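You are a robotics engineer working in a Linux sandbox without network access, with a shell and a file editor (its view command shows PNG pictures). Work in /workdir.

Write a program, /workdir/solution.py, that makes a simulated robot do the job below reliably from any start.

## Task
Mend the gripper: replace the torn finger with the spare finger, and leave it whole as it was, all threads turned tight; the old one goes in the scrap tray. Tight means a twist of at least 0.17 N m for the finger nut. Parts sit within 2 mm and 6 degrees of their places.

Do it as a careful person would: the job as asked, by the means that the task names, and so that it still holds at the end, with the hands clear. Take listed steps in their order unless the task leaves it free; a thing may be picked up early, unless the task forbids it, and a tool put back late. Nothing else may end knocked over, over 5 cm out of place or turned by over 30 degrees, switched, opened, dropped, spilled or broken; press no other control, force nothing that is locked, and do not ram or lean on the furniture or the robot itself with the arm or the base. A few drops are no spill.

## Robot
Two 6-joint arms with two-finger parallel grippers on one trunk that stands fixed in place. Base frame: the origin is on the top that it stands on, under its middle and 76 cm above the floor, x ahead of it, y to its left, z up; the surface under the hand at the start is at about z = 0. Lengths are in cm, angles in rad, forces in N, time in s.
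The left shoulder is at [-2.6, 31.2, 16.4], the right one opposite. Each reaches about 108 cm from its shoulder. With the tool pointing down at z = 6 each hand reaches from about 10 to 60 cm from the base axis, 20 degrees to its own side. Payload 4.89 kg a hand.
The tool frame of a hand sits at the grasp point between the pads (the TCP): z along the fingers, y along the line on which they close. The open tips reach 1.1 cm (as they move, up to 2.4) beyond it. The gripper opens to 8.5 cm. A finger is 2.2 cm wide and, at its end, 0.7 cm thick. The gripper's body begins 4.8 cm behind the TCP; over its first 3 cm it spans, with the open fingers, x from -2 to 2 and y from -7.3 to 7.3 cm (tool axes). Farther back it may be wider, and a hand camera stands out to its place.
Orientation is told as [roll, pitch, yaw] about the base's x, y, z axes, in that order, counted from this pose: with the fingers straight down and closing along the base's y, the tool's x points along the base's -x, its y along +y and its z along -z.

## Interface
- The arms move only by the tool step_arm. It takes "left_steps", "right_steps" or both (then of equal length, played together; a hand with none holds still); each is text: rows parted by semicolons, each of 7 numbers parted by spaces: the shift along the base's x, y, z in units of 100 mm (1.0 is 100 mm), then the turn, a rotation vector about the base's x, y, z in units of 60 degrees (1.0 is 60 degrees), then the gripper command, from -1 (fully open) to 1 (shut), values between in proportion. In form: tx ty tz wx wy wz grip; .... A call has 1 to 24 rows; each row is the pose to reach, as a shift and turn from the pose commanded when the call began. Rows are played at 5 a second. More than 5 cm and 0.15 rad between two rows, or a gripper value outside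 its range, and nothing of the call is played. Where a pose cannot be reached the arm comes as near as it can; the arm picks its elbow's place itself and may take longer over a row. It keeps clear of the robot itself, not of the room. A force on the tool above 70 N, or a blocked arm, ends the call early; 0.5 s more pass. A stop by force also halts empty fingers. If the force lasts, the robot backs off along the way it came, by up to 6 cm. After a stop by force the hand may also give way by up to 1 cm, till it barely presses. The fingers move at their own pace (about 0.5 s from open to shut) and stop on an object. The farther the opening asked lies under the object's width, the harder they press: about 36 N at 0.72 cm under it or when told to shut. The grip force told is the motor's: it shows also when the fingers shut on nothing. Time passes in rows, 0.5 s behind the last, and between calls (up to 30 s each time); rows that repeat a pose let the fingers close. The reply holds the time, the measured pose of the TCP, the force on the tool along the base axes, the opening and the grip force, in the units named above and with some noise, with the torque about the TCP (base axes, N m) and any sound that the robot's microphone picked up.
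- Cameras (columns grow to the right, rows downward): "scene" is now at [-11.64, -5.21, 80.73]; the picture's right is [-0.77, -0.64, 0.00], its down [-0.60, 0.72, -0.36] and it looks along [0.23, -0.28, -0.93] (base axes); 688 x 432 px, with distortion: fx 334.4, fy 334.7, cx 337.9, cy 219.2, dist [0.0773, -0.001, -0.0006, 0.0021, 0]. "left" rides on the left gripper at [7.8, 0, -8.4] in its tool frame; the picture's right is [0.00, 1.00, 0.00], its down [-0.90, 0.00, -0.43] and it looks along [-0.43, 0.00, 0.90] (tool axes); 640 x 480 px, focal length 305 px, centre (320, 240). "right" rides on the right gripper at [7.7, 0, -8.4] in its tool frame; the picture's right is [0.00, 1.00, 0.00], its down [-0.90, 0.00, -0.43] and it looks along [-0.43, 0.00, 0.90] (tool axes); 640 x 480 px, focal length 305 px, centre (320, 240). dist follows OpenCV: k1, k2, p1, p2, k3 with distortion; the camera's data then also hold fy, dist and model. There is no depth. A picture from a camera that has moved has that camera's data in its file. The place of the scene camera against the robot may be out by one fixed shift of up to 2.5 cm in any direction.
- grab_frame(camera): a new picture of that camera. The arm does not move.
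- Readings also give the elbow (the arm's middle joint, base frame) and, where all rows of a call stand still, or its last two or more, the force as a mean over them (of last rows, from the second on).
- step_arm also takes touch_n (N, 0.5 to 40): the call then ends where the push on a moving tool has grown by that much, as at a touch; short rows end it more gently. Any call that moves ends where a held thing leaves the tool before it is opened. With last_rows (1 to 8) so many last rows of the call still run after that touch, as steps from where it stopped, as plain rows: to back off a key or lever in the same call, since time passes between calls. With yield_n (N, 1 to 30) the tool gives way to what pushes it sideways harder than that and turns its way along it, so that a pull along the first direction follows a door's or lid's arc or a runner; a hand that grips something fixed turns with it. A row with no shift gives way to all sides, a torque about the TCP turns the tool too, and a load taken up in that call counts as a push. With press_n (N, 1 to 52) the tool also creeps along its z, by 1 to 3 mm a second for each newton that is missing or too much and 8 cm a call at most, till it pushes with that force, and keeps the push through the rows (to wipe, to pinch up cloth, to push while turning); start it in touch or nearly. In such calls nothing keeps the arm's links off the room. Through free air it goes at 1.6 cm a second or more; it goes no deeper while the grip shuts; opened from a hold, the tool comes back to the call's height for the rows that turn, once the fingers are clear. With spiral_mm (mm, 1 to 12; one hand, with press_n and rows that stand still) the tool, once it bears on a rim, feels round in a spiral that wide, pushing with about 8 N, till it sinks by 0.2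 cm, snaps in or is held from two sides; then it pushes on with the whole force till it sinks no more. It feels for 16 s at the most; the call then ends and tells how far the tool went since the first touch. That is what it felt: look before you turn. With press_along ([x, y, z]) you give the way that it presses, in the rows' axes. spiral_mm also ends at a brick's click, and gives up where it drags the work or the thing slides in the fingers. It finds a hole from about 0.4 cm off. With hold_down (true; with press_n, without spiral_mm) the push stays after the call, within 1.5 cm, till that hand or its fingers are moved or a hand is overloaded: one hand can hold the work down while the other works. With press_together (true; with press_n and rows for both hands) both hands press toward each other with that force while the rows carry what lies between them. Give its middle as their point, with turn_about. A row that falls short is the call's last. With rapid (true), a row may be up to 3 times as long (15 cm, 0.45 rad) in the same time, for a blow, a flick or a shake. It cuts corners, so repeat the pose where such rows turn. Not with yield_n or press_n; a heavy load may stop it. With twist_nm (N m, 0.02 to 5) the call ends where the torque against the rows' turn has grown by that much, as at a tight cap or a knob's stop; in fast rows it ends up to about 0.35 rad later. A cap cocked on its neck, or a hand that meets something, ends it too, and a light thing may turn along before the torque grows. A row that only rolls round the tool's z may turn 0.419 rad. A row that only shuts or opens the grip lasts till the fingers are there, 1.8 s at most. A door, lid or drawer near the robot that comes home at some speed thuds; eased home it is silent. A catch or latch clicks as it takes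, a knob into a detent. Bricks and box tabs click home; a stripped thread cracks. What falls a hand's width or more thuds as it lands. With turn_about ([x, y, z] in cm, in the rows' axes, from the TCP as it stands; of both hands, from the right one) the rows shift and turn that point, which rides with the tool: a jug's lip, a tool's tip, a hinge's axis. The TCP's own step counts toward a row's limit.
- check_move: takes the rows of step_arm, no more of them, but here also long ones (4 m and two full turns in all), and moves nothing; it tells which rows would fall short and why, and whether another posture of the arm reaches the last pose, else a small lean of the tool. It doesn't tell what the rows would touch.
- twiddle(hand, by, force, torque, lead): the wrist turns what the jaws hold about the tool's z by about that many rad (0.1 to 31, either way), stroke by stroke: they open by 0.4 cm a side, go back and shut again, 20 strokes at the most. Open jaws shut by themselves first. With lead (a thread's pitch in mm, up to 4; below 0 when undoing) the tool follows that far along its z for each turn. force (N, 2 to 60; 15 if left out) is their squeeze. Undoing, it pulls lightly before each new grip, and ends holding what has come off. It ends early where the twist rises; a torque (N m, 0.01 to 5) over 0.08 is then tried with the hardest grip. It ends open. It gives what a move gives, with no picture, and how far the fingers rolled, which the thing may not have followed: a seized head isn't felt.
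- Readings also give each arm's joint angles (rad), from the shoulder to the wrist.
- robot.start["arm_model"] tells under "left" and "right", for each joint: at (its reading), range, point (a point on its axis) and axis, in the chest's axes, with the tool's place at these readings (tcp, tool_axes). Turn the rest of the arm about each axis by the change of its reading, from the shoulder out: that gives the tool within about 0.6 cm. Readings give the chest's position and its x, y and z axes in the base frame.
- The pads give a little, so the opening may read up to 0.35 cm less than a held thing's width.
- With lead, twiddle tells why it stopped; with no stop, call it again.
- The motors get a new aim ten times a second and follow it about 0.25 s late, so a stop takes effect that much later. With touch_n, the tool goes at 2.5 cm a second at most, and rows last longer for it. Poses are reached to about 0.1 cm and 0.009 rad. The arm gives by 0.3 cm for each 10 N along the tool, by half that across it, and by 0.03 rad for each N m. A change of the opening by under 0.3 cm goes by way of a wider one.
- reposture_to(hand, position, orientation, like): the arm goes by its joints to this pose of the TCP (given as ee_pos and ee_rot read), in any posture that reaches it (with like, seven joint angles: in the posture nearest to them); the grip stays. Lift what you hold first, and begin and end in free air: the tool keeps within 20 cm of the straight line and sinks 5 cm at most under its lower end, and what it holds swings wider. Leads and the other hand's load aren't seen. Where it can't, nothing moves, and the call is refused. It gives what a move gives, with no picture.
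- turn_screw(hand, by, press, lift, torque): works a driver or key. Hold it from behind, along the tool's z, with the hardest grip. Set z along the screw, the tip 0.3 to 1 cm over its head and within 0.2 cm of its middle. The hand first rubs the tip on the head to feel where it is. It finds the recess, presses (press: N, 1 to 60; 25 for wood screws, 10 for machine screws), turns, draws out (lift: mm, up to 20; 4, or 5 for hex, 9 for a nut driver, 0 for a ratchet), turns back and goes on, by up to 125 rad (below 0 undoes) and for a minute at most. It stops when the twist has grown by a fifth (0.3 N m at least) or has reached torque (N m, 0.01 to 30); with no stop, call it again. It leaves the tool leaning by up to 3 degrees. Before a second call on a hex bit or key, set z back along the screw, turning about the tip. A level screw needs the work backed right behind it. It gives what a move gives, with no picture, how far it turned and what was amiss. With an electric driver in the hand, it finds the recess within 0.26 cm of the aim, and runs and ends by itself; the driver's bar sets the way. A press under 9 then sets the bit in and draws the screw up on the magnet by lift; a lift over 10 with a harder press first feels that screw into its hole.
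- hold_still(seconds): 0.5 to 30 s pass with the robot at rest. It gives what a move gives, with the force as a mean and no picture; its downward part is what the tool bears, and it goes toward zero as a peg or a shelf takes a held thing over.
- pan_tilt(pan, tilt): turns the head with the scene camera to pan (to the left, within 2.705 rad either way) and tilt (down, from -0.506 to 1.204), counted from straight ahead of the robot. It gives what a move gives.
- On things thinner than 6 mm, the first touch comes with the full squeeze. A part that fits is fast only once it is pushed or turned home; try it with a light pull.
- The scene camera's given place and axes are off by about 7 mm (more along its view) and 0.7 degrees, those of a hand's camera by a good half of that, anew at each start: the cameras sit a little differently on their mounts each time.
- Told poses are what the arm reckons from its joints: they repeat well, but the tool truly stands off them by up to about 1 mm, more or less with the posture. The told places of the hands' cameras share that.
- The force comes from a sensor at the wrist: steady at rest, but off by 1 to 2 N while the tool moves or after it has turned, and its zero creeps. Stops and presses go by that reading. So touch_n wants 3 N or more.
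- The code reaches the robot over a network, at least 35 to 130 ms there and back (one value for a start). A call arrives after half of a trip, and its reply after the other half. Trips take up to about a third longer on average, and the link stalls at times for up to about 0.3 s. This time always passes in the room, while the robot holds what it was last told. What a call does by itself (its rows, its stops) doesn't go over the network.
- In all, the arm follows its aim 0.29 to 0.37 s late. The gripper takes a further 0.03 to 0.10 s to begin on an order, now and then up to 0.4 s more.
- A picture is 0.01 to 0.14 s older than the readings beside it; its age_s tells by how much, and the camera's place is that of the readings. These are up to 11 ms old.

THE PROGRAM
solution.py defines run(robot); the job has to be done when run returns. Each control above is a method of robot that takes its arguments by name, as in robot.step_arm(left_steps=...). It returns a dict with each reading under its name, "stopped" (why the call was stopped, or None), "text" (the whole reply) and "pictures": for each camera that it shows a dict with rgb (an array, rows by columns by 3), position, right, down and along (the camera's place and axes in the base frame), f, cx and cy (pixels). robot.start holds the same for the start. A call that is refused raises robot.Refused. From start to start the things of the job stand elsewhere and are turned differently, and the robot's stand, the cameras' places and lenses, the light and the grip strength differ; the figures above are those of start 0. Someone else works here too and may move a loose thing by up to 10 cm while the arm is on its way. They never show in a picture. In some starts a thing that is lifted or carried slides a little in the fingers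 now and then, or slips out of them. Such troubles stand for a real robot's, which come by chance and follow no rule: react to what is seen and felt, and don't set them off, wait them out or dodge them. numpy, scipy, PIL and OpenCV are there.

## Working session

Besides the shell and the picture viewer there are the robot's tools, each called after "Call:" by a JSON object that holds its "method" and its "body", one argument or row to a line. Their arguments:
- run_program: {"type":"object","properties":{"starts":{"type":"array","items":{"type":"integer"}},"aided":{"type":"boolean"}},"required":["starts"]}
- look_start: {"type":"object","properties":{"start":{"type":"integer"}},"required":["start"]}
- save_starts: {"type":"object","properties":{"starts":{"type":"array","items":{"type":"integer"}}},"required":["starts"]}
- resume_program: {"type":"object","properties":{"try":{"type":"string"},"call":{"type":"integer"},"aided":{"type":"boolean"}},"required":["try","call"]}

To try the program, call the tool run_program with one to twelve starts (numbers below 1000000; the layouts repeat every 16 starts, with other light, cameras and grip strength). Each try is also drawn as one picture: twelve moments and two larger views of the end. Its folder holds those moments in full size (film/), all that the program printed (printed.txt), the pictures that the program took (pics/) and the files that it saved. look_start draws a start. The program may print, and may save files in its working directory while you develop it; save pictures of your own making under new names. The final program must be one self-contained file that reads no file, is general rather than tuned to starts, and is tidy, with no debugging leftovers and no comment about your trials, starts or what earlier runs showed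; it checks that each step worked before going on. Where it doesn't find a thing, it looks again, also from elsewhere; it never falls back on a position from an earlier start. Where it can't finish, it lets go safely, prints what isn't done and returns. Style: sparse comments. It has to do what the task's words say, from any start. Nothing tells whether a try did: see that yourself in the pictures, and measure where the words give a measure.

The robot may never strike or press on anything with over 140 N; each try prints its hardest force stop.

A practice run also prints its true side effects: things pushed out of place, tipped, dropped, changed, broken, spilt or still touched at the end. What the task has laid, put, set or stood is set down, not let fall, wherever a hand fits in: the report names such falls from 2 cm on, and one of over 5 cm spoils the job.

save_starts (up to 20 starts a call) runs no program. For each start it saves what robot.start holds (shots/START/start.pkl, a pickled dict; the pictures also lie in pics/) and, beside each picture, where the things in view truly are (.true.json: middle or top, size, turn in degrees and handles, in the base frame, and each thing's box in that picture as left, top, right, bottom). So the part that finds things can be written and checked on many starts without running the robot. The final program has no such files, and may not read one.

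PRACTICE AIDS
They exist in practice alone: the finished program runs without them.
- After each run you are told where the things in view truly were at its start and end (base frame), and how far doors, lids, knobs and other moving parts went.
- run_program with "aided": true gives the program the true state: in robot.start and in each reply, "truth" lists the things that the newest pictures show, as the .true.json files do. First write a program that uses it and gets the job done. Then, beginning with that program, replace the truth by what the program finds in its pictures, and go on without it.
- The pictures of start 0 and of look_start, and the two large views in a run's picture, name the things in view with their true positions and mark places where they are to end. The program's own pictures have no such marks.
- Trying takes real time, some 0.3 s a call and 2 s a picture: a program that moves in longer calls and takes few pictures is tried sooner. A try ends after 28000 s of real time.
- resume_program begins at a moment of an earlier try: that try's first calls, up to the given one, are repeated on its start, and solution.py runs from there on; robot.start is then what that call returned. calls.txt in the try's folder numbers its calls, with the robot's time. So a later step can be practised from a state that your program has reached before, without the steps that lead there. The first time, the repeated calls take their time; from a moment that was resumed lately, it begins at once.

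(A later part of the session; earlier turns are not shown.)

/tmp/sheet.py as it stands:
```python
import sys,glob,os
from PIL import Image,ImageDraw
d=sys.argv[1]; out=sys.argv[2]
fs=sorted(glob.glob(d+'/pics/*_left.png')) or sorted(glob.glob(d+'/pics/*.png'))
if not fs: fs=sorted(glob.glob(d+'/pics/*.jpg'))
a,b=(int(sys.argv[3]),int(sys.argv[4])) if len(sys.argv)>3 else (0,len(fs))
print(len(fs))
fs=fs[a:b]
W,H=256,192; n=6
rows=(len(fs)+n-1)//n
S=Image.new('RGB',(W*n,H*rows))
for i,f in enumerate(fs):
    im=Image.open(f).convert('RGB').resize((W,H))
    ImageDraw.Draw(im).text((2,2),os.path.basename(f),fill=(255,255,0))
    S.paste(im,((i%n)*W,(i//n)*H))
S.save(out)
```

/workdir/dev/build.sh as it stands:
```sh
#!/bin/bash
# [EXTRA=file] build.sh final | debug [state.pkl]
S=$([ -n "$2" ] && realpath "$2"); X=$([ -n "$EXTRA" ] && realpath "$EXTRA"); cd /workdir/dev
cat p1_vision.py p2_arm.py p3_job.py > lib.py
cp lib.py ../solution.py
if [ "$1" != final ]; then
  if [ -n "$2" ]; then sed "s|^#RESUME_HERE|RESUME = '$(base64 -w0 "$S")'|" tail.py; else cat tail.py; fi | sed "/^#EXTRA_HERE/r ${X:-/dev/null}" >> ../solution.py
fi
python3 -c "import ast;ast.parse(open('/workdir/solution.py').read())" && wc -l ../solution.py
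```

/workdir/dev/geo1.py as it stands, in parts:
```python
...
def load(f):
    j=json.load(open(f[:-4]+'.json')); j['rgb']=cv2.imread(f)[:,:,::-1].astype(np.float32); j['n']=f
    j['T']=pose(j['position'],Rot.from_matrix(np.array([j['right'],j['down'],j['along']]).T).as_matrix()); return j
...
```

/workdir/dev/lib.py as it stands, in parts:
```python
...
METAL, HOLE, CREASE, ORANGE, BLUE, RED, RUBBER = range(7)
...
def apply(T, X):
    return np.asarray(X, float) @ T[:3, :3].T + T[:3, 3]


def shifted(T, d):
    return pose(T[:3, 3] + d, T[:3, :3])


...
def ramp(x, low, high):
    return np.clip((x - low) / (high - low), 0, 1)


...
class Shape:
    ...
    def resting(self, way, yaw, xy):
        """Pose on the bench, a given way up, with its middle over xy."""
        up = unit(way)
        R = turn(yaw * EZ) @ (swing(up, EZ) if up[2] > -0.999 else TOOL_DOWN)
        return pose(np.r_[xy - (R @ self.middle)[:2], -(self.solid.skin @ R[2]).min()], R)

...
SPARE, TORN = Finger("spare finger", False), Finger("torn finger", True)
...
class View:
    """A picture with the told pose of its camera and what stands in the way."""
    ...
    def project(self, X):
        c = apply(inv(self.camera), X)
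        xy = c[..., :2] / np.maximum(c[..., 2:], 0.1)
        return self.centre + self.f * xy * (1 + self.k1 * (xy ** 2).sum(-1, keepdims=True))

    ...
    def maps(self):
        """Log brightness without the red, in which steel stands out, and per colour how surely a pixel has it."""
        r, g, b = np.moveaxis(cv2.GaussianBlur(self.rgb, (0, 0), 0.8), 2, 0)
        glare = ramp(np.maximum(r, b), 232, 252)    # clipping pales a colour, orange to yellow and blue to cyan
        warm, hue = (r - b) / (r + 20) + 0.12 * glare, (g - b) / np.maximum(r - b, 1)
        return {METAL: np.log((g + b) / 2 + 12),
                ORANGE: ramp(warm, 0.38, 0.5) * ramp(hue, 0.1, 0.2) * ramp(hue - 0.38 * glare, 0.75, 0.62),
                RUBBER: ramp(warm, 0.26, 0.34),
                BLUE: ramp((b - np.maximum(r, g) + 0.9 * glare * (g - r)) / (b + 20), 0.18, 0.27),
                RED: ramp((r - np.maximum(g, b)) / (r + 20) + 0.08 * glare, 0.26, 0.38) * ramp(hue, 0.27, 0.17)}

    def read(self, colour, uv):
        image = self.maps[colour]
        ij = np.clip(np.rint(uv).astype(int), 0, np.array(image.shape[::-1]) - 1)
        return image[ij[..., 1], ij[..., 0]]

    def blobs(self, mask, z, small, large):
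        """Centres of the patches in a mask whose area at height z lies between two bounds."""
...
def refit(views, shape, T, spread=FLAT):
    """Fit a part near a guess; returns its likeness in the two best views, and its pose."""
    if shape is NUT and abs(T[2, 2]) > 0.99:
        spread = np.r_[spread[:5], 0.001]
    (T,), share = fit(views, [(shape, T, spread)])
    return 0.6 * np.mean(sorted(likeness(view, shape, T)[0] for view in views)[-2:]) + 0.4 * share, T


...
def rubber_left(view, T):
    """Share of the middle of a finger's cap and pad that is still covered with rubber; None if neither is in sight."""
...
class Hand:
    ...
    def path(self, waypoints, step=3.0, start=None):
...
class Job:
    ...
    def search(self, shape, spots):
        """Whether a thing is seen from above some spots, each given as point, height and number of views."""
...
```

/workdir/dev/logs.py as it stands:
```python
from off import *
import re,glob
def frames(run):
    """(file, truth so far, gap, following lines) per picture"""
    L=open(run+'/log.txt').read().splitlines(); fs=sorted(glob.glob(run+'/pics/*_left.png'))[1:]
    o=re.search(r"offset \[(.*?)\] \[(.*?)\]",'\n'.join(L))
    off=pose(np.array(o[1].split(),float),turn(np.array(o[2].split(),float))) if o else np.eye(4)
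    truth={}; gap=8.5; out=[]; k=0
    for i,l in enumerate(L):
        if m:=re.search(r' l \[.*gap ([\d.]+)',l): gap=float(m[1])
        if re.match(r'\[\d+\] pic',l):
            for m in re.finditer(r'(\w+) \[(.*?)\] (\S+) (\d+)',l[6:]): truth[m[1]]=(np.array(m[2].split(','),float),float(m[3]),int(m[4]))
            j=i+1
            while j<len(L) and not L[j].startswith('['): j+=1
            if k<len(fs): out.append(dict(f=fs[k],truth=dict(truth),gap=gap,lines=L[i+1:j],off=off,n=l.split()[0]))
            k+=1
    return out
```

```bash
cd /workdir && dev/build.sh final && cp solution.py dev/final_v2.py && ls runs | tail -8 && grep -nE "^(==|!!|#)|spot_part|inspect|survey" runs/038_start539/log.txt | cut -c1-200 | head -50; ls runs/038_start539/pics | grep png | head -14 | tr '\n' ' '; python3 /tmp/sheet.py runs/038_start539 /tmp/s539.png 1 13
```

```text
1647 ../solution.py
031_start422
031_start423
038_start422
038_start518
038_start539
038_start561
038_start580
038_start605
20:   spot_part (13.6s): spare finger 0.61 [  7.667 -23.421   2.419] -91 0 | 0.57 [  7.757 -23.372   3.002] 90 81 | 0.54 [ 25.699 -19.334   3.002] 101 81
21:   spot_part (5.6s): spare finger 0.64 [  7.691 -23.427   2.416] -90 0 | 0.56 [  7.879 -23.276   2.998] 90 81 | 0.52 [  7.674 -22.092   2.439] -89 0
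22:   spot_part (7.6s): spare finger 0.61 [  7.886 -23.579   2.995] 90 81 | 0.61 [  7.638 -23.476   2.443] -90 0 | 0.61 [  7.637 -23.476   2.443] -90 0
23:   spot_part (8.8s): spare finger 0.74 [ 44.386 -27.627   0.9  ] -169 90 | 0.73 [ 45.031 -24.672   0.897] -174 90 | 0.62 [  7.842 -23.424   2.989] 90 81
24:   spot_part (12.5s): spare finger 0.67 [  7.685 -23.416   2.415] -90 0 | 0.67 [  7.685 -23.416   2.415] -90 0 | 0.57 [ 43.887 -25.049   0.901] -2 90
25:== find spare finger
28:   spot_part (13.4s): spare finger 0.65 [  7.711 -23.439   2.419] -90 0 | 0.64 [  7.714 -23.439   2.418] -90 0 | 0.59 [  7.644 -23.736   3.005] -93 81
31:   spot_part (5.1s): spare finger 0.59 [ 44.114 -28.257   0.896] -176 90 | 0.50 [ 45.693 -26.245   2.431] -169 0 | 0.48 [ 26.538 -23.82    2.994] 92 81
34:   spot_part (6.8s): spare finger 0.66 [ 37.008 -16.295   0.901] -14 90 | 0.63 [ 34.451 -14.512   0.899] 127 90 | 0.61 [ 33.318 -14.633   0.745] 108 139
38:   spot_part (4.2s): spare finger 0.62 [  7.734 -23.382   2.384] -90 0 | 0.61 [  7.734 -23.382   2.384] -90 0 | 0.44 [  7.745 -23.208   3.   ] -91 81
39:   spot_part (5.9s): spare finger 0.57 [  7.615 -22.781   2.743] -93 18 | 0.44 [  7.787 -22.041   3.601] -48 105 | 0.41 [  7.211 -23.034   3.273] -95 29
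44:   spot_part (11.8s): spare finger 0.57 [  7.631 -23.261   2.883] -91 7 | 0.57 [  7.703 -23.247   2.927] -91 9 | 0.55 [  7.61  -24.108   3.311] -88 20
49:   spot_part (6.2s): spare finger 0.54 [  7.813 -22.717   2.986] -88 18 | 0.50 [  6.546 -23.216   2.157] -161 103 | 0.49 [  9.105 -22.983   2.41 ] -19 103
63:   inspect (41.3s): spare finger 0.59 [  7.706 -23.387   2.3  ] -91 1
67:   spot_part (12.8s): spare finger 0.62 [ 25.191 -34.492   0.904] 8 90 | 0.56 [  7.636 -23.425   2.401] -92 0 | 0.49 [  7.586 -22.283   0.746] -88 139
71:   spot_part (7.9s): spare finger 0.79 [ 44.787 -27.444   0.899] -170 90 | 0.71 [ 45.295 -21.364   0.896] -179 90 | 0.71 [  7.732 -23.444   2.426] -91 0
74:   spot_part (8.6s): spare finger 0.53 [ 35.68  -15.403   2.424] 109 0 | 0.47 [ 27.489 -34.203   0.897] -172 90 | 0.47 [ 66.455 -47.004   3.002] -177 81
77:   spot_part (11.0s): spare finger 0.80 [ 24.168 -59.139   3.006] -84 81 | 0.67 [ 24.037 -58.98    3.001] 123 81 | 0.65 [23.86  -6.87   0.743] -161 139
81:   spot_part (9.8s): spare finger 0.47 [ 40.917 -43.845   2.43 ] 87 0 | 0.45 [ 80.066 -30.241   2.424] 90 0 | 0.44 [ 44.377 -18.341   0.917] 0 90
82:   spot_part (0.0s): spare finger 
83:   spot_part (0.0s): spare finger 
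84:   spot_part (0.0s): spare finger 
87:   inspect (30.0s): spare finger 0.25 [ 44.13  -21.173   0.911] 0 90
90:   spot_part (15.2s): spare finger 0.56 [ 78.66  -19.981   0.896] 151 90 | 0.50 [ 61.073 -31.206   3.   ] 161 81 | 0.49 [ 33.827 -15.641   0.744] -162 139
93:   spot_part (10.2s): spare finger 0.60 [63.269  0.745  0.898] 57 90 | 0.60 [63.688  1.378  0.899] -123 90 | 0.58 [62.763  2.413  0.744] -128 139
97:   spot_part (8.0s): spare finger 0.47 [ 23.883 -19.439   0.896] -78 90 | 0.46 [ 49.098 -53.649   0.891] 90 90 | 0.45 [ 25.472 -19.153   2.409] -78 0
98:   spot_part (13.0s): spare finger 0.34 [ 43.85  -24.582   2.413] 179 100 | 0.34 [ 43.711 -24.159   3.794] 2 33 | 0.30 [ 44.978 -22.472   3.161] 3 77
103:   spot_part (0.0s): spare finger 
104:   spot_part (13.1s): spare finger 0.36 [ 45.448 -23.356   3.426] -1 33 | 0.36 [ 45.63  -23.472   2.883] 15 107 | 0.33 [ 43.466 -23.591   3.847] -154 42
113:   inspect (60.5s): spare finger 0.25 [ 45.489 -23.344   3.403] 4 33
116:   spot_part (7.1s): spare finger 0.70 [  7.613 -23.554   2.402] -90 0 | 0.69 [  7.613 -23.556   2.402] -90 0 | 0.56 [31.682 12.052  2.427] -42 0
117:== clear_carriage spare finger
120:   spot_part (7.2s): spare finger 0.69 [  7.665 -23.417   2.391] -91 0 | 0.69 [  7.665 -23.417   2.391] -91 0 | 0.52 [19.394  3.73   0.898] -89 90
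123:   spot_part (6.1s): spare finger 0.65 [39.062  3.325  0.743] -54 139 | 0.54 [37.379  2.089  2.425] -72 0 | 0.54 [37.379  2.091  2.427] -72 0
126:   spot_part (7.3s): spare finger 0.63 [ 36.961 -34.689   2.425] -84 0 | 0.57 [ 44.329 -23.068   3.005] -158 81 | 0.55 [ 26.479 -18.4     0.729] 115 139
129:   spot_part (9.2s): spare finger 0.47 [ 15.701 -15.971   0.899] -91 90 | 0.46 [ 25.92  -19.23    0.724] 103 139 | 0.46 [ 15.704 -16.647   0.899] 90 90
130:   spot_part (5.5s): spare finger 0.90 [25.974 -6.528  3.069] 133 85 | 0.88 [25.605 -6.404  3.069] 144 85 | 0.88 [25.616 -6.426  3.111] 146 86
135:   spot_part (5.5s): spare finger 0.93 [25.479 -6.111  2.336] -48 92 | 0.91 [25.469 -6.106  2.519] -62 93 | 0.86 [24.999 -6.016  2.834] -152 97
140:   spot_part (5.8s): spare finger 0.91 [24.276 -7.278  2.796] -93 105 | 0.87 [24.829 -6.422  3.483] 12 82 | 0.87 [24.558 -6.317  3.313] 32 82
157:   inspect (40.6s): spare finger 0.47 [25.376 -6.108  2.445] -88 93
160:   spot_part (4.9s): spare finger 0.64 [  7.697 -23.421   2.389] -91 0 | 0.62 [  7.699 -23.415   2.391] -91 0 | 0.58 [ 27.861 -22.989   0.892] -80 90
163:   spot_part (6.0s): spare finger 0.66 [ 28.916 -58.802   2.996] 118 81 | 0.65 [  7.764 -23.362   2.425] -91 0 | 0.62 [ 45.255 -17.956   0.897] 179 90
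166:   spot_part (4.9s): spare finger 0.74 [  7.581 -23.419   2.437] -90 0 | 0.43 [ 26.994 -34.334   0.894] -171 90 | 0.43 [16.057  3.878  3.002] -83 81
170:   spot_part (9.5s): spare finger 0.53 [42.502 -1.95   2.991] -157 81 | 0.49 [ 37.115 -45.759   3.   ] 98 81 | 0.45 [47.082  3.266  3.   ] 167 81
171:   spot_part (0.0s): spare finger 
172:   spot_part (0.0s): spare finger 
173:   spot_part (0.0s): spare finger 
175:   inspect (20.9s): spare finger 0.27 [ 25.612 -18.485   3.   ] 103 81
178:   spot_part (13.3s): spare finger 0.64 [  7.83  -23.384   3.   ] 93 81 | 0.50 [  8.649 -22.621   0.743] -105 139 | 0.50 [ 44.587 -23.658   2.423] 10 0
181:   spot_part (4.2s): spare finger 0.59 [ 38.57  -41.426   2.429] 177 0 | 0.57 [ 44.276 -28.069   0.901] -169 90 | 0.50 [ 45.544 -26.277   2.424] -171 0
000_left.png 000_right.png 000_scene.png 008_left.png 012_left.png 015_left.png 019_left.png 022_left.png 026_left.png 030_left.png 034_left.png 040_left.png 046_left.png 051_left.png 228
```

View /tmp/s539.png

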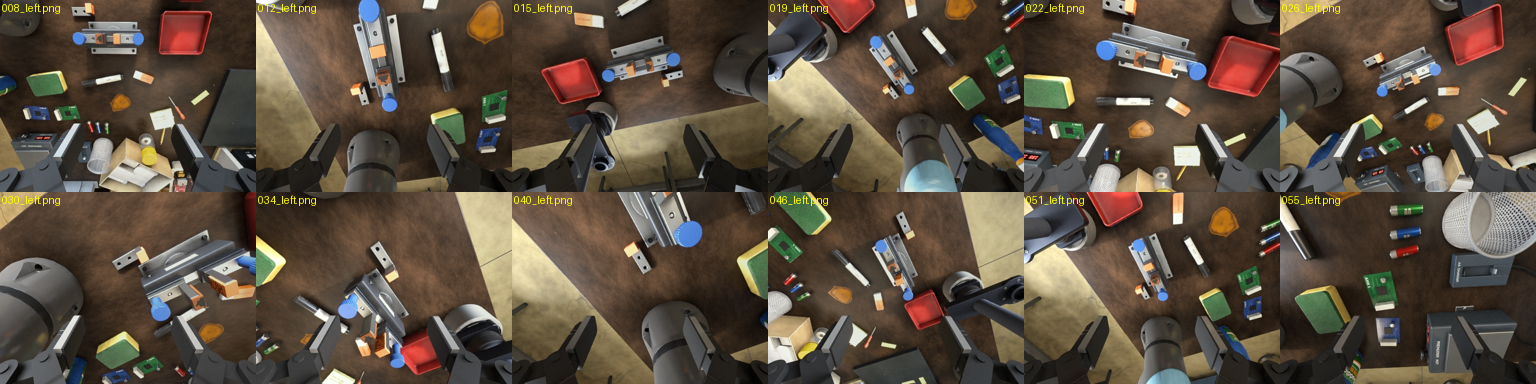

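```bash
cd /workdir && cat > /tmp/m539.py <<'E'
import sys,json,numpy as np
sys.path.insert(0,'dev')
import lib
from PIL import Image
S=Image.new('RGB',(1500,900))
for k,(n,box) in enumerate((('030',(230,90,480,240)),('034',(200,90,450,240)),('040',(220,70,470,220)))):
    f=f'runs/038_start539/pics/{n}_left.png'
    p=json.load(open(f[:-4]+'.json')); im=Image.open(f).convert('RGB'); p['rgb']=np.array(im)
    v=lib.View(p)
    S.paste(im.crop(box).resize((500,300),Image.NEAREST),(500*k,0))
    S.paste(Image.fromarray(np.uint8(v.maps[lib.ORANGE]*255)).crop(box).resize((500,300),Image.NEAREST),(500*k,300))
    S.paste(Image.fromarray(np.uint8(np.clip((v.maps[lib.METAL]-3)*100,0,255))).crop(box).resize((500,300),Image.NEAREST),(500*k,600))
    T=lib.SPARE.resting(lib.UPRIGHT,-np.pi/2,np.array([7.75,-23.35]))
    for name,X in (('cap',(-4.35,0,4.85)),('foot',(-1.1,0,.8)),('bench',(-2,-3,0)),('bench',(3,-2,0))):
        u,w=np.rint(v.project(lib.apply(T,X))).astype(int); print(n,name,p['rgb'][w-1:w+2,u-1:u+2].reshape(-1,3).mean(0).round(),end='; ')
    print()
S.save('/tmp/m539.png')
E
python3 /tmp/m539.py; grep -nE "^(== (find|remove|scrap|fit|screw|tighten)|!!|#)|inspect|survey" runs/038_start539/log.txt | cut -c1-120 | tail -32; grep -E "^#" runs/038_start*/log.txt
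```

```text
030 cap [234. 219. 161.]; 030 foot [152. 153. 149.]; 030 bench [113.  83.  61.]; 030 bench [93. 70. 52.]; 
034 cap [248. 229. 168.]; 034 foot [195. 194. 186.]; 034 bench [111.  84.  64.]; 034 bench [86. 63. 47.]; 
040 cap [246. 234. 172.]; 040 foot [170. 170. 168.]; 040 bench [108.  80.  60.]; 040 bench [89. 66. 48.]; 
1210:   inspect (26.1s): spare finger 0.58 [  3.85  -15.666   2.327] -113 0
1211:!! find: Failure the spare finger was not found
1212:!! fetch: Failure the spare finger was not found
1213:!! fit_spare: Failure the spare finger was not found
1216:== fit_spare
1218:== find spare finger
1246:   inspect (36.3s): spare finger 0.36 [ 44.769 -25.117   3.494] -71 112
1286:   inspect (33.0s): spare finger 0.60 [  3.844 -15.623   2.318] -112 1
1327:   inspect (49.3s): spare finger 0.42 [23.929 -7.254  2.86 ] -84 95
1381:   inspect (50.4s): spare finger 0.43 [25.297 -6.218  2.9  ] 6 87
1428:   inspect (35.7s): spare finger 0.45 [25.415 -7.583  1.184] -83 120
1443:   inspect (21.2s): spare finger 0.31 [ 25.628 -18.127   2.815] -78 81
1481:   inspect (31.3s): spare finger 0.51 [  4.188 -15.442   2.223] -111 13
1506:   inspect (18.5s): spare finger 0.22 [ 15.127 -29.428   3.016] -167 81
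1510:!! find: Failure the spare finger was not found
1511:!! fit_spare: Failure the spare finger was not found
1513:== fit_spare
1515:== find spare finger
1554:   inspect (33.1s): spare finger 0.50 [  4.222 -15.488   2.216] -111 14
1595:   inspect (46.3s): spare finger 0.42 [25.285 -6.182  2.934] 12 87
1630:   inspect (62.9s): spare finger 0.33 [12.847  0.759  3.278] -74 63
1662:   inspect (22.1s): spare finger 0.31 [24.375 -9.55   0.726] -103 139
1708:   inspect (28.3s): spare finger 0.62 [  3.844 -15.624   2.341] -112 1
1745:== screw_nut_on
1748:== find nut
1785:#  True 2 30 44
1787:== find nut
1793:== tighten_other_nut
1816:#  True 12 11 21 25
1818:== scrap_torn_finger
1820:== find scrap tray
1829:   inspect (5.4s): torn finger 0.84 [12.539  2.436  2.8  ] -90 0
runs/038_start422/log.txt:#  True 2 22 22
runs/038_start422/log.txt:#  True 11 22 17 22
runs/038_start518/log.txt:#  True 2 37 34
runs/038_start518/log.txt:#  True 10 16 21 22
runs/038_start539/log.txt:#  True 2 30 44
runs/038_start539/log.txt:#  True 12 11 21 25
runs/038_start561/log.txt:#  True 2 25 25
runs/038_start561/log.txt:#  True 20 18 21 22
runs/038_start580/log.txt:#  True 3 27 20 22
runs/038_start580/log.txt:#  True 22 20 27 26
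runs/038_start605/log.txt:#  True 2 29 33
runs/038_start605/log.txt:#  True 12 15 25 22
```

View /tmp/m539.png

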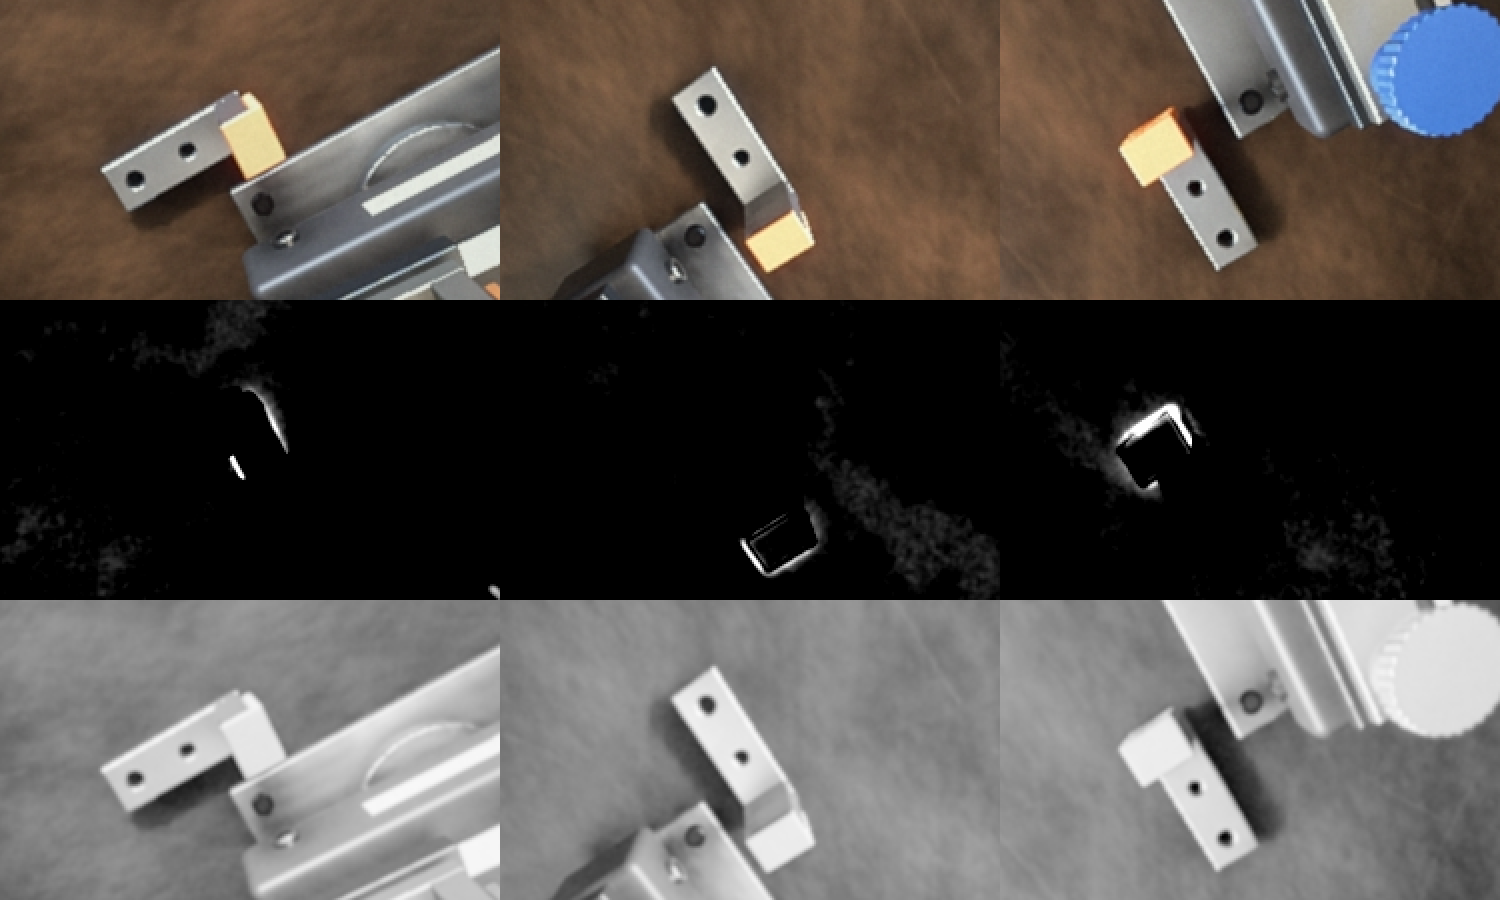

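```bash
cd /workdir && python3 - <<'E'
p='dev/p1_vision.py'; s=open(p).read()
old=s[s.index("        glare = ramp(np.maximum(r, b), 232, 252)"):s.index("    def read(self, colour, uv):")]
new='''        # Strong light pales a colour, orange to yellow and blue to cyan.
        glare, cyan = ramp(r, 212, 232), ramp(b, 232, 252) * (g - r)
        warm, hue = (r - b) / (r + 20) * (1 + 0.8 * glare), (g - b) / np.maximum(r - b, 1)
        return {METAL: np.log((g + b) / 2 + 12),
                ORANGE: ramp(warm, 0.38, 0.5) * ramp(hue, 0.1, 0.2) * ramp(hue - 0.34 * glare, 0.75, 0.62),
                RUBBER: ramp(warm, 0.26, 0.34),
                BLUE: ramp((b - np.maximum(r, g) + 0.9 * cyan) / (b + 20), 0.18, 0.27),
                RED: ramp((r - np.maximum(g, b)) / (r + 20) + 0.08 * glare, 0.26, 0.38) * ramp(hue, 0.27, 0.17)}

'''
open(p,'w').write(s.replace(old,new))
E
cat dev/p1_vision.py dev/p2_arm.py dev/p3_job.py > dev/lib.py
cat > dev/t_cmp.py <<'E'
import sys,json,glob,re,numpy as np
from PIL import Image
sys.path.insert(0,'/workdir/dev')
import lib, final_v2
from logs import frames
def pic(f):
    p=json.load(open(f[:-4]+'.json')); p['rgb']=np.array(Image.open(f).convert('RGB')); return p
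for run in sys.argv[1:]:
    F=frames('/workdir/runs/'+run); out={'spare':[],'torn':[]}; area=[]
    for fr in F[:45]:
        for l in fr['lines']:
            m=re.search(r'spot_part.*?: (spare|torn) finger ([\d.]+) \[(.*?)\] (-?\d+) (\d+)',l)
            if not m or int(m[5])>3: continue
            xyz=np.array(m[3].split(),float)
            if xyz[0]>22: continue
            row=[]
            for L in (final_v2,lib):
                v=L.View(pic(fr['f'])); v.offset=fr['off']; sh=L.SPARE if m[1]=='spare' else L.TORN
                T=L.shifted(sh.resting(L.UPRIGHT,np.radians(float(m[4])),xyz[:2]),(0.4 if m[1]=='torn' else 0)*L.EZ)
                s,T=L.refit([v],sh,T); r=L.rubber_left(v,T)
                row+=[s,-1 if r is None else r,len(v.blobs(v.maps[L.ORANGE]>0.5,2.5,0.2,14))]
            out[m[1]].append(row); break
    for k,R in out.items():
        print(run,k,' '.join('%.2f>%.2f(r%.1f>%.1f,n%d>%d)'%(r[0],r[3],r[1],r[4],r[2],r[5]) for r in R[:7]),flush=True)
E
cd dev; (timeout 200 python3 t_cmp.py 038_start539 038_start422 038_start561 038_start580 027_start304 > /tmp/a.txt 2>&1 & timeout 200 python3 t_cmp.py 038_start518 038_start605 027_start306 027_start309 027_start311 > /tmp/b.txt 2>&1; wait); cat /tmp/a.txt /tmp/b.txt; cd ..; python3 /tmp/m539.py >/dev/null
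```

```text
038_start539 spare 0.67>0.89(r1.0>1.0,n12>13) 0.64>0.83(r1.0>1.0,n15>19) 0.61>0.87(r1.0>1.0,n3>8) 0.69>0.85(r0.2>1.0,n10>11) 0.69>0.84(r0.3>1.0,n6>6) 0.63>0.85(r0.6>1.0,n6>10) 0.42>0.42(r0.0>0.0,n8>8)
038_start539 torn 
038_start422 spare 0.76>0.76(r1.0>1.0,n8>11) 0.86>0.81(r1.0>1.0,n11>9) 0.88>0.83(r1.0>1.0,n7>5) 0.81>0.80(r1.0>1.0,n10>6) 0.85>0.80(r1.0>1.0,n6>8) 0.86>0.86(r1.0>1.0,n8>5) 0.79>0.73(r1.0>1.0,n8>9)
038_start422 torn 0.86>0.87(r0.3>0.3,n11>3)
038_start561 spare 0.86>0.85(r1.0>1.0,n10>12) 0.90>0.90(r1.0>1.0,n10>12)
038_start561 torn 0.89>0.90(r0.4>0.4,n3>15) 0.88>0.88(r0.3>0.3,n3>4)
038_start580 spare 0.75>0.75(r1.0>1.0,n8>9) 0.95>0.96(r1.0>1.0,n7>8)
038_start580 torn 0.88>0.88(r0.2>0.2,n3>6) 0.92>0.93(r0.2>0.2,n4>4)
027_start304 spare 0.00>0.00(r-1.0>-1.0,n6>7) 0.96>0.96(r1.0>1.0,n3>3)
027_start304 torn 0.88>0.88(r0.3>0.3,n3>4) 0.92>0.92(r0.3>0.3,n2>2)
038_start518 spare 0.84>0.84(r1.0>1.0,n4>5) 0.92>0.92(r1.0>1.0,n1>1) 0.94>0.95(r1.0>1.0,n2>2)
038_start518 torn 0.79>0.79(r0.2>0.2,n2>2) 0.78>0.78(r0.2>0.2,n0>1) 0.86>0.86(r0.2>0.2,n1>1) 0.85>0.85(r0.2>0.2,n1>1)
038_start605 spare 0.87>0.87(r1.0>1.0,n6>7) 0.94>0.94(r1.0>1.0,n6>6) 0.92>0.92(r1.0>1.0,n2>2)
038_start605 torn 0.86>0.86(r0.2>0.2,n5>5) 0.81>0.81(r0.2>0.2,n4>4)
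027_start306 spare 0.92>0.92(r1.0>1.0,n5>6) 0.93>0.93(r1.0>1.0,n5>5) 0.93>0.94(r1.0>1.0,n2>2)
027_start306 torn 0.84>0.84(r0.3>0.3,n3>4) 0.88>0.88(r0.2>0.2,n5>5)
027_start309 spare 0.69>0.69(r-1.0>-1.0,n5>5) 0.95>0.94(r1.0>1.0,n4>4) 0.93>0.93(r1.0>1.0,n3>3)
027_start309 torn 0.87>0.87(r0.3>0.3,n3>3) 0.90>0.90(r0.2>0.2,n2>2)
027_start311 spare 0.70>0.72(r1.0>1.0,n7>8) 0.92>0.92(r1.0>1.0,n5>11) 0.94>0.95(r1.0>1.0,n3>9)
027_start311 torn 0.84>0.84(r0.3>0.3,n7>5) 0.89>0.92(r0.2>0.2,n3>6)
```

View /tmp/m539.png

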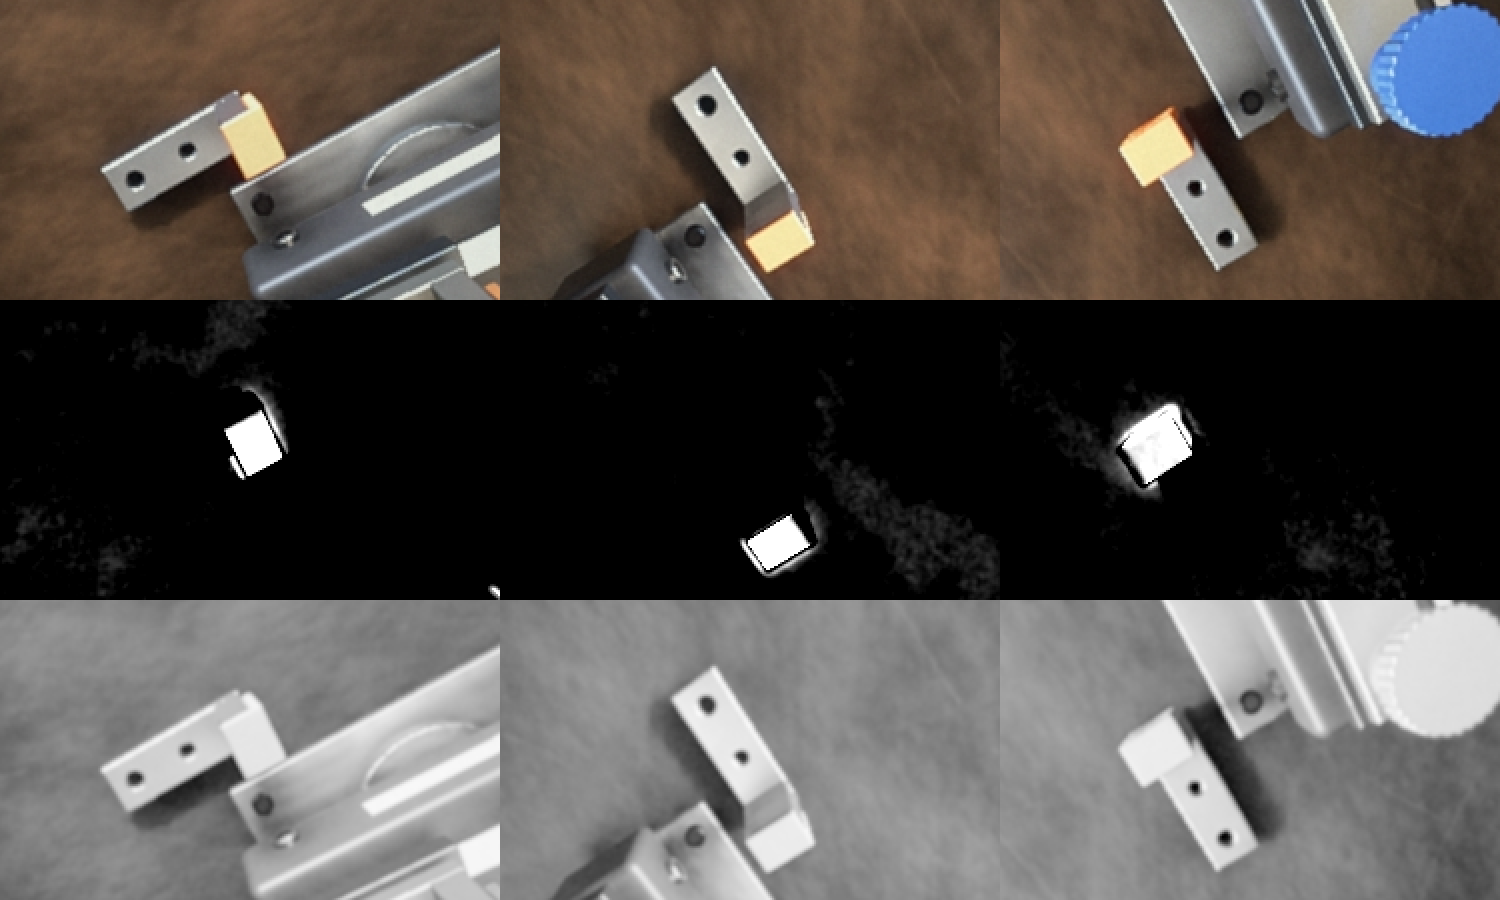

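```bash
cd /workdir && grep -n -B3 -A3 "^!! hover" runs/038_start422/log.txt | cut -c1-210 | head -48; grep -n "check_load" runs/038_start422/log.txt | cut -c1-170 | head -20; sed -i 's/hue - 0.34 \* glare/hue - 0.38 * glare/' dev/p1_vision.py; cat dev/p1_vision.py dev/p2_arm.py dev/p3_job.py > dev/lib.py; cd dev; timeout 100 python3 t_cmp.py 038_start539 038_start422 027_start311; sed -n 1,180p p2_arm.py | grep -n -B3 -A8 "Slipped"
```

```text
122-== hover
123-[97] 336.8 step l [7.68, -12.52, 13.27] [0.0, -0.002, -0.005] gap 0.0 F [-0.7, -0.1, -0.8] M [0.01, -0.1, -0.04] stopped in row 8 (left hand): the held thing left the tool 
124-!! travel: Slipped the part slipped out of the fingers
125:!! hover: Slipped the part slipped out of the fingers
126-!! fit_spare: Slipped the part slipped out of the fingers
127-== recover
128-[99] 338.3 step l [7.65, -12.52, 17.44] [0.0, -0.001, 0.002] gap 3.48 F [-0.2, -0.1, -0.8] M [0.04, -0.03, -0.04]  
--
144-== hover
145-[111] 356.2 step l [10.35, -12.5, 13.56] [0.005, 0.002, 0.67] gap 0.0 F [0.5, -0.2, 0.3] M [0.01, 0.04, -0.05] stopped in row 14 (left hand): the held thing left the tool 
146-!! travel: Slipped the part slipped out of the fingers
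147:!! hover: Slipped the part slipped out of the fingers
148-!! fit_spare: Slipped the part slipped out of the fingers
149-== recover
150-[113] 357.7 step l [10.33, -12.47, 17.76] [0.005, 0.002, 0.67] gap 3.48 F [0.5, -0.4, -0.5] M [0.04, 0.08, -0.05]  
--
166-== hover
167-[125] 373.6 step l [9.25, -12.56, 13.28] [-0.001, 0.003, 0.48] gap 0.0 F [-0.1, -0.1, 0.0] M [0.05, -0.04, -0.02] stopped in row 8 (left hand): the held thing left the tool 
168-!! travel: Slipped the part slipped out of the fingers
169:!! hover: Slipped the part slipped out of the fingers
170-!! fit_spare: Slipped the part slipped out of the fingers
171-== recover
172-[127] 375.1 step l [9.21, -12.57, 17.49] [-0.001, 0.003, 0.48] gap 3.48 F [0.2, -0.8, 0.1] M [0.12, 0.02, -0.04]  
--
217-== hover
218-[163] 431.2 step l [15.86, -22.02, 13.12] [0.002, 0.0, 0.258] gap 0.0 F [0.7, 0.8, 0.0] M [-0.12, 0.1, -0.03] stopped in row 7 (left hand): the held thing left the tool 
219-!! travel: Slipped the part slipped out of the fingers
220:!! hover: Slipped the part slipped out of the fingers
221-!! fit_spare: Slipped the part slipped out of the fingers
222-== recover
223-[165] 432.7 step l [15.85, -22.04, 17.31] [0.002, 0.0, 0.258] gap 3.48 F [0.4, 0.8, -0.4] M [-0.11, 0.05, -0.03]  
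44:   check_load (0.8s): False in hand [ 0.01  -0.003  3.472] pitch -0.2 -> [ 13.92  -17.216  11.669] yaw -101.1 lean 0.5
50:   check_load (0.8s): False in hand [ 0.01  -0.003  3.472] pitch -0.2 -> [  4.42  -19.975   3.508] yaw -112.0 lean 0.2
104:   check_load (0.8s): True in hand [0.03  4.353 4.916] pitch 0.1 -> [  2.072 -10.704   2.997] yaw 157.6 lean 0.5
195:   check_load (0.7s): False in hand [-4.834  0.     3.654] pitch 9.1 -> [ 11.927 -23.985   3.496] yaw -179.8 lean 0.3
243:   check_load (0.9s): True in hand [4.251 0.011 4.743] pitch 4.9 -> [ 14.066 -16.955   9.47 ] yaw -90.1 lean 4.7
249:   check_load (0.8s): False in hand [4.251 0.011 4.743] pitch 4.9 -> [ 14.001 -17.125   7.731] yaw -90.1 lean 0.2
253:   check_load (0.8s): False in hand [4.251 0.011 4.743] pitch 4.9 -> [ 13.971 -17.104   6.69 ] yaw -90.1 lean 0.1
279:   check_load (0.7s): False in hand [-0.005 -0.009  3.42 ] pitch -0.1 -> [ 14.008 -17.065   9.81 ] yaw -90.1 lean 0.1
038_start539 spare 0.67>0.89(r1.0>1.0,n12>13) 0.64>0.83(r1.0>1.0,n15>19) 0.61>0.87(r1.0>1.0,n3>8) 0.69>0.85(r0.2>1.0,n10>11) 0.69>0.84(r0.3>1.0,n6>6) 0.63>0.85(r0.6>1.0,n6>10) 0.42>0.42(r0.0>0.0,n8>8)
038_start539 torn 
038_start422 spare 0.76>0.76(r1.0>1.0,n8>11) 0.86>0.87(r1.0>1.0,n11>8) 0.88>0.89(r1.0>1.0,n7>5) 0.81>0.81(r1.0>1.0,n10>6) 0.85>0.86(r1.0>1.0,n6>8) 0.86>0.86(r1.0>1.0,n8>5) 0.79>0.81(r1.0>1.0,n8>9)
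038_start422 torn 0.86>0.87(r0.3>0.3,n11>3)
027_start311 spare 0.70>0.72(r1.0>1.0,n7>8) 0.92>0.92(r1.0>1.0,n5>10) 0.94>0.95(r1.0>1.0,n3>9)
027_start311 torn 0.84>0.84(r0.3>0.3,n7>5) 0.89>0.92(r0.2>0.2,n3>6)
55-            self.aim = aim
56-        if self.holding and self.gap < 0.5:
57-            self.holding = False
58:            raise Slipped("the part slipped out of the fingers")
59-        return reply["stopped"] or ""
60-
61-    def send(self, control, aim=None, **arguments):
62-        """Call a control of the robot; returns why it was stopped, if it was."""
63-        try:
64-            return self.note(control(**arguments), aim)
65-        except self.robot.Refused as refusal:
66-            raise Blocked(f"the robot refused a move ({refusal})") from refusal
```

```bash
cd /workdir && dev/build.sh final && cp solution.py dev/final_v3.py && diff dev/final_v1.py solution.py; grep -nE "open\(|truth|pickle|print\(" solution.py
```

```text
1648 ../solution.py
349,350c349,351
<         glare = ramp(np.maximum(r, b), 232, 252)    # a clipped channel makes a colour look paler
<         warm, hue = (r - b) / (r + 20) + 0.12 * glare, (g - b) / np.maximum(r - b, 1)
---
>         # Strong light pales a colour, orange to yellow and blue to cyan.
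>         glare, cyan = ramp(r, 212, 232), ramp(b, 232, 252) * (g - r)
>         warm, hue = (r - b) / (r + 20) * (1 + 0.8 * glare), (g - b) / np.maximum(r - b, 1)
352c353
<                 ORANGE: ramp(warm, 0.38, 0.5) * ramp(hue, 0.1, 0.2) * ramp(hue - 0.12 * glare, 0.75, 0.62),
---
>                 ORANGE: ramp(warm, 0.38, 0.5) * ramp(hue, 0.1, 0.2) * ramp(hue - 0.38 * glare, 0.75, 0.62),
354,355c355,356
<                 BLUE: ramp((b - np.maximum(r, g)) / (b + 20) + 0.05 * glare, 0.18, 0.27),
<                 RED: ramp((r - np.maximum(g, b)) / (r + 20), 0.26, 0.38) * ramp(hue, 0.27, 0.17)}
---
>                 BLUE: ramp((b - np.maximum(r, g) + 0.9 * cyan) / (b + 20), 0.18, 0.27),
>                 RED: ramp((r - np.maximum(g, b)) / (r + 20) + 0.08 * glare, 0.26, 0.38) * ramp(hue, 0.27, 0.17)}
1648:        print(f"Stopped: {failure}. Not done: {', '.join(job.todo)}.")
```

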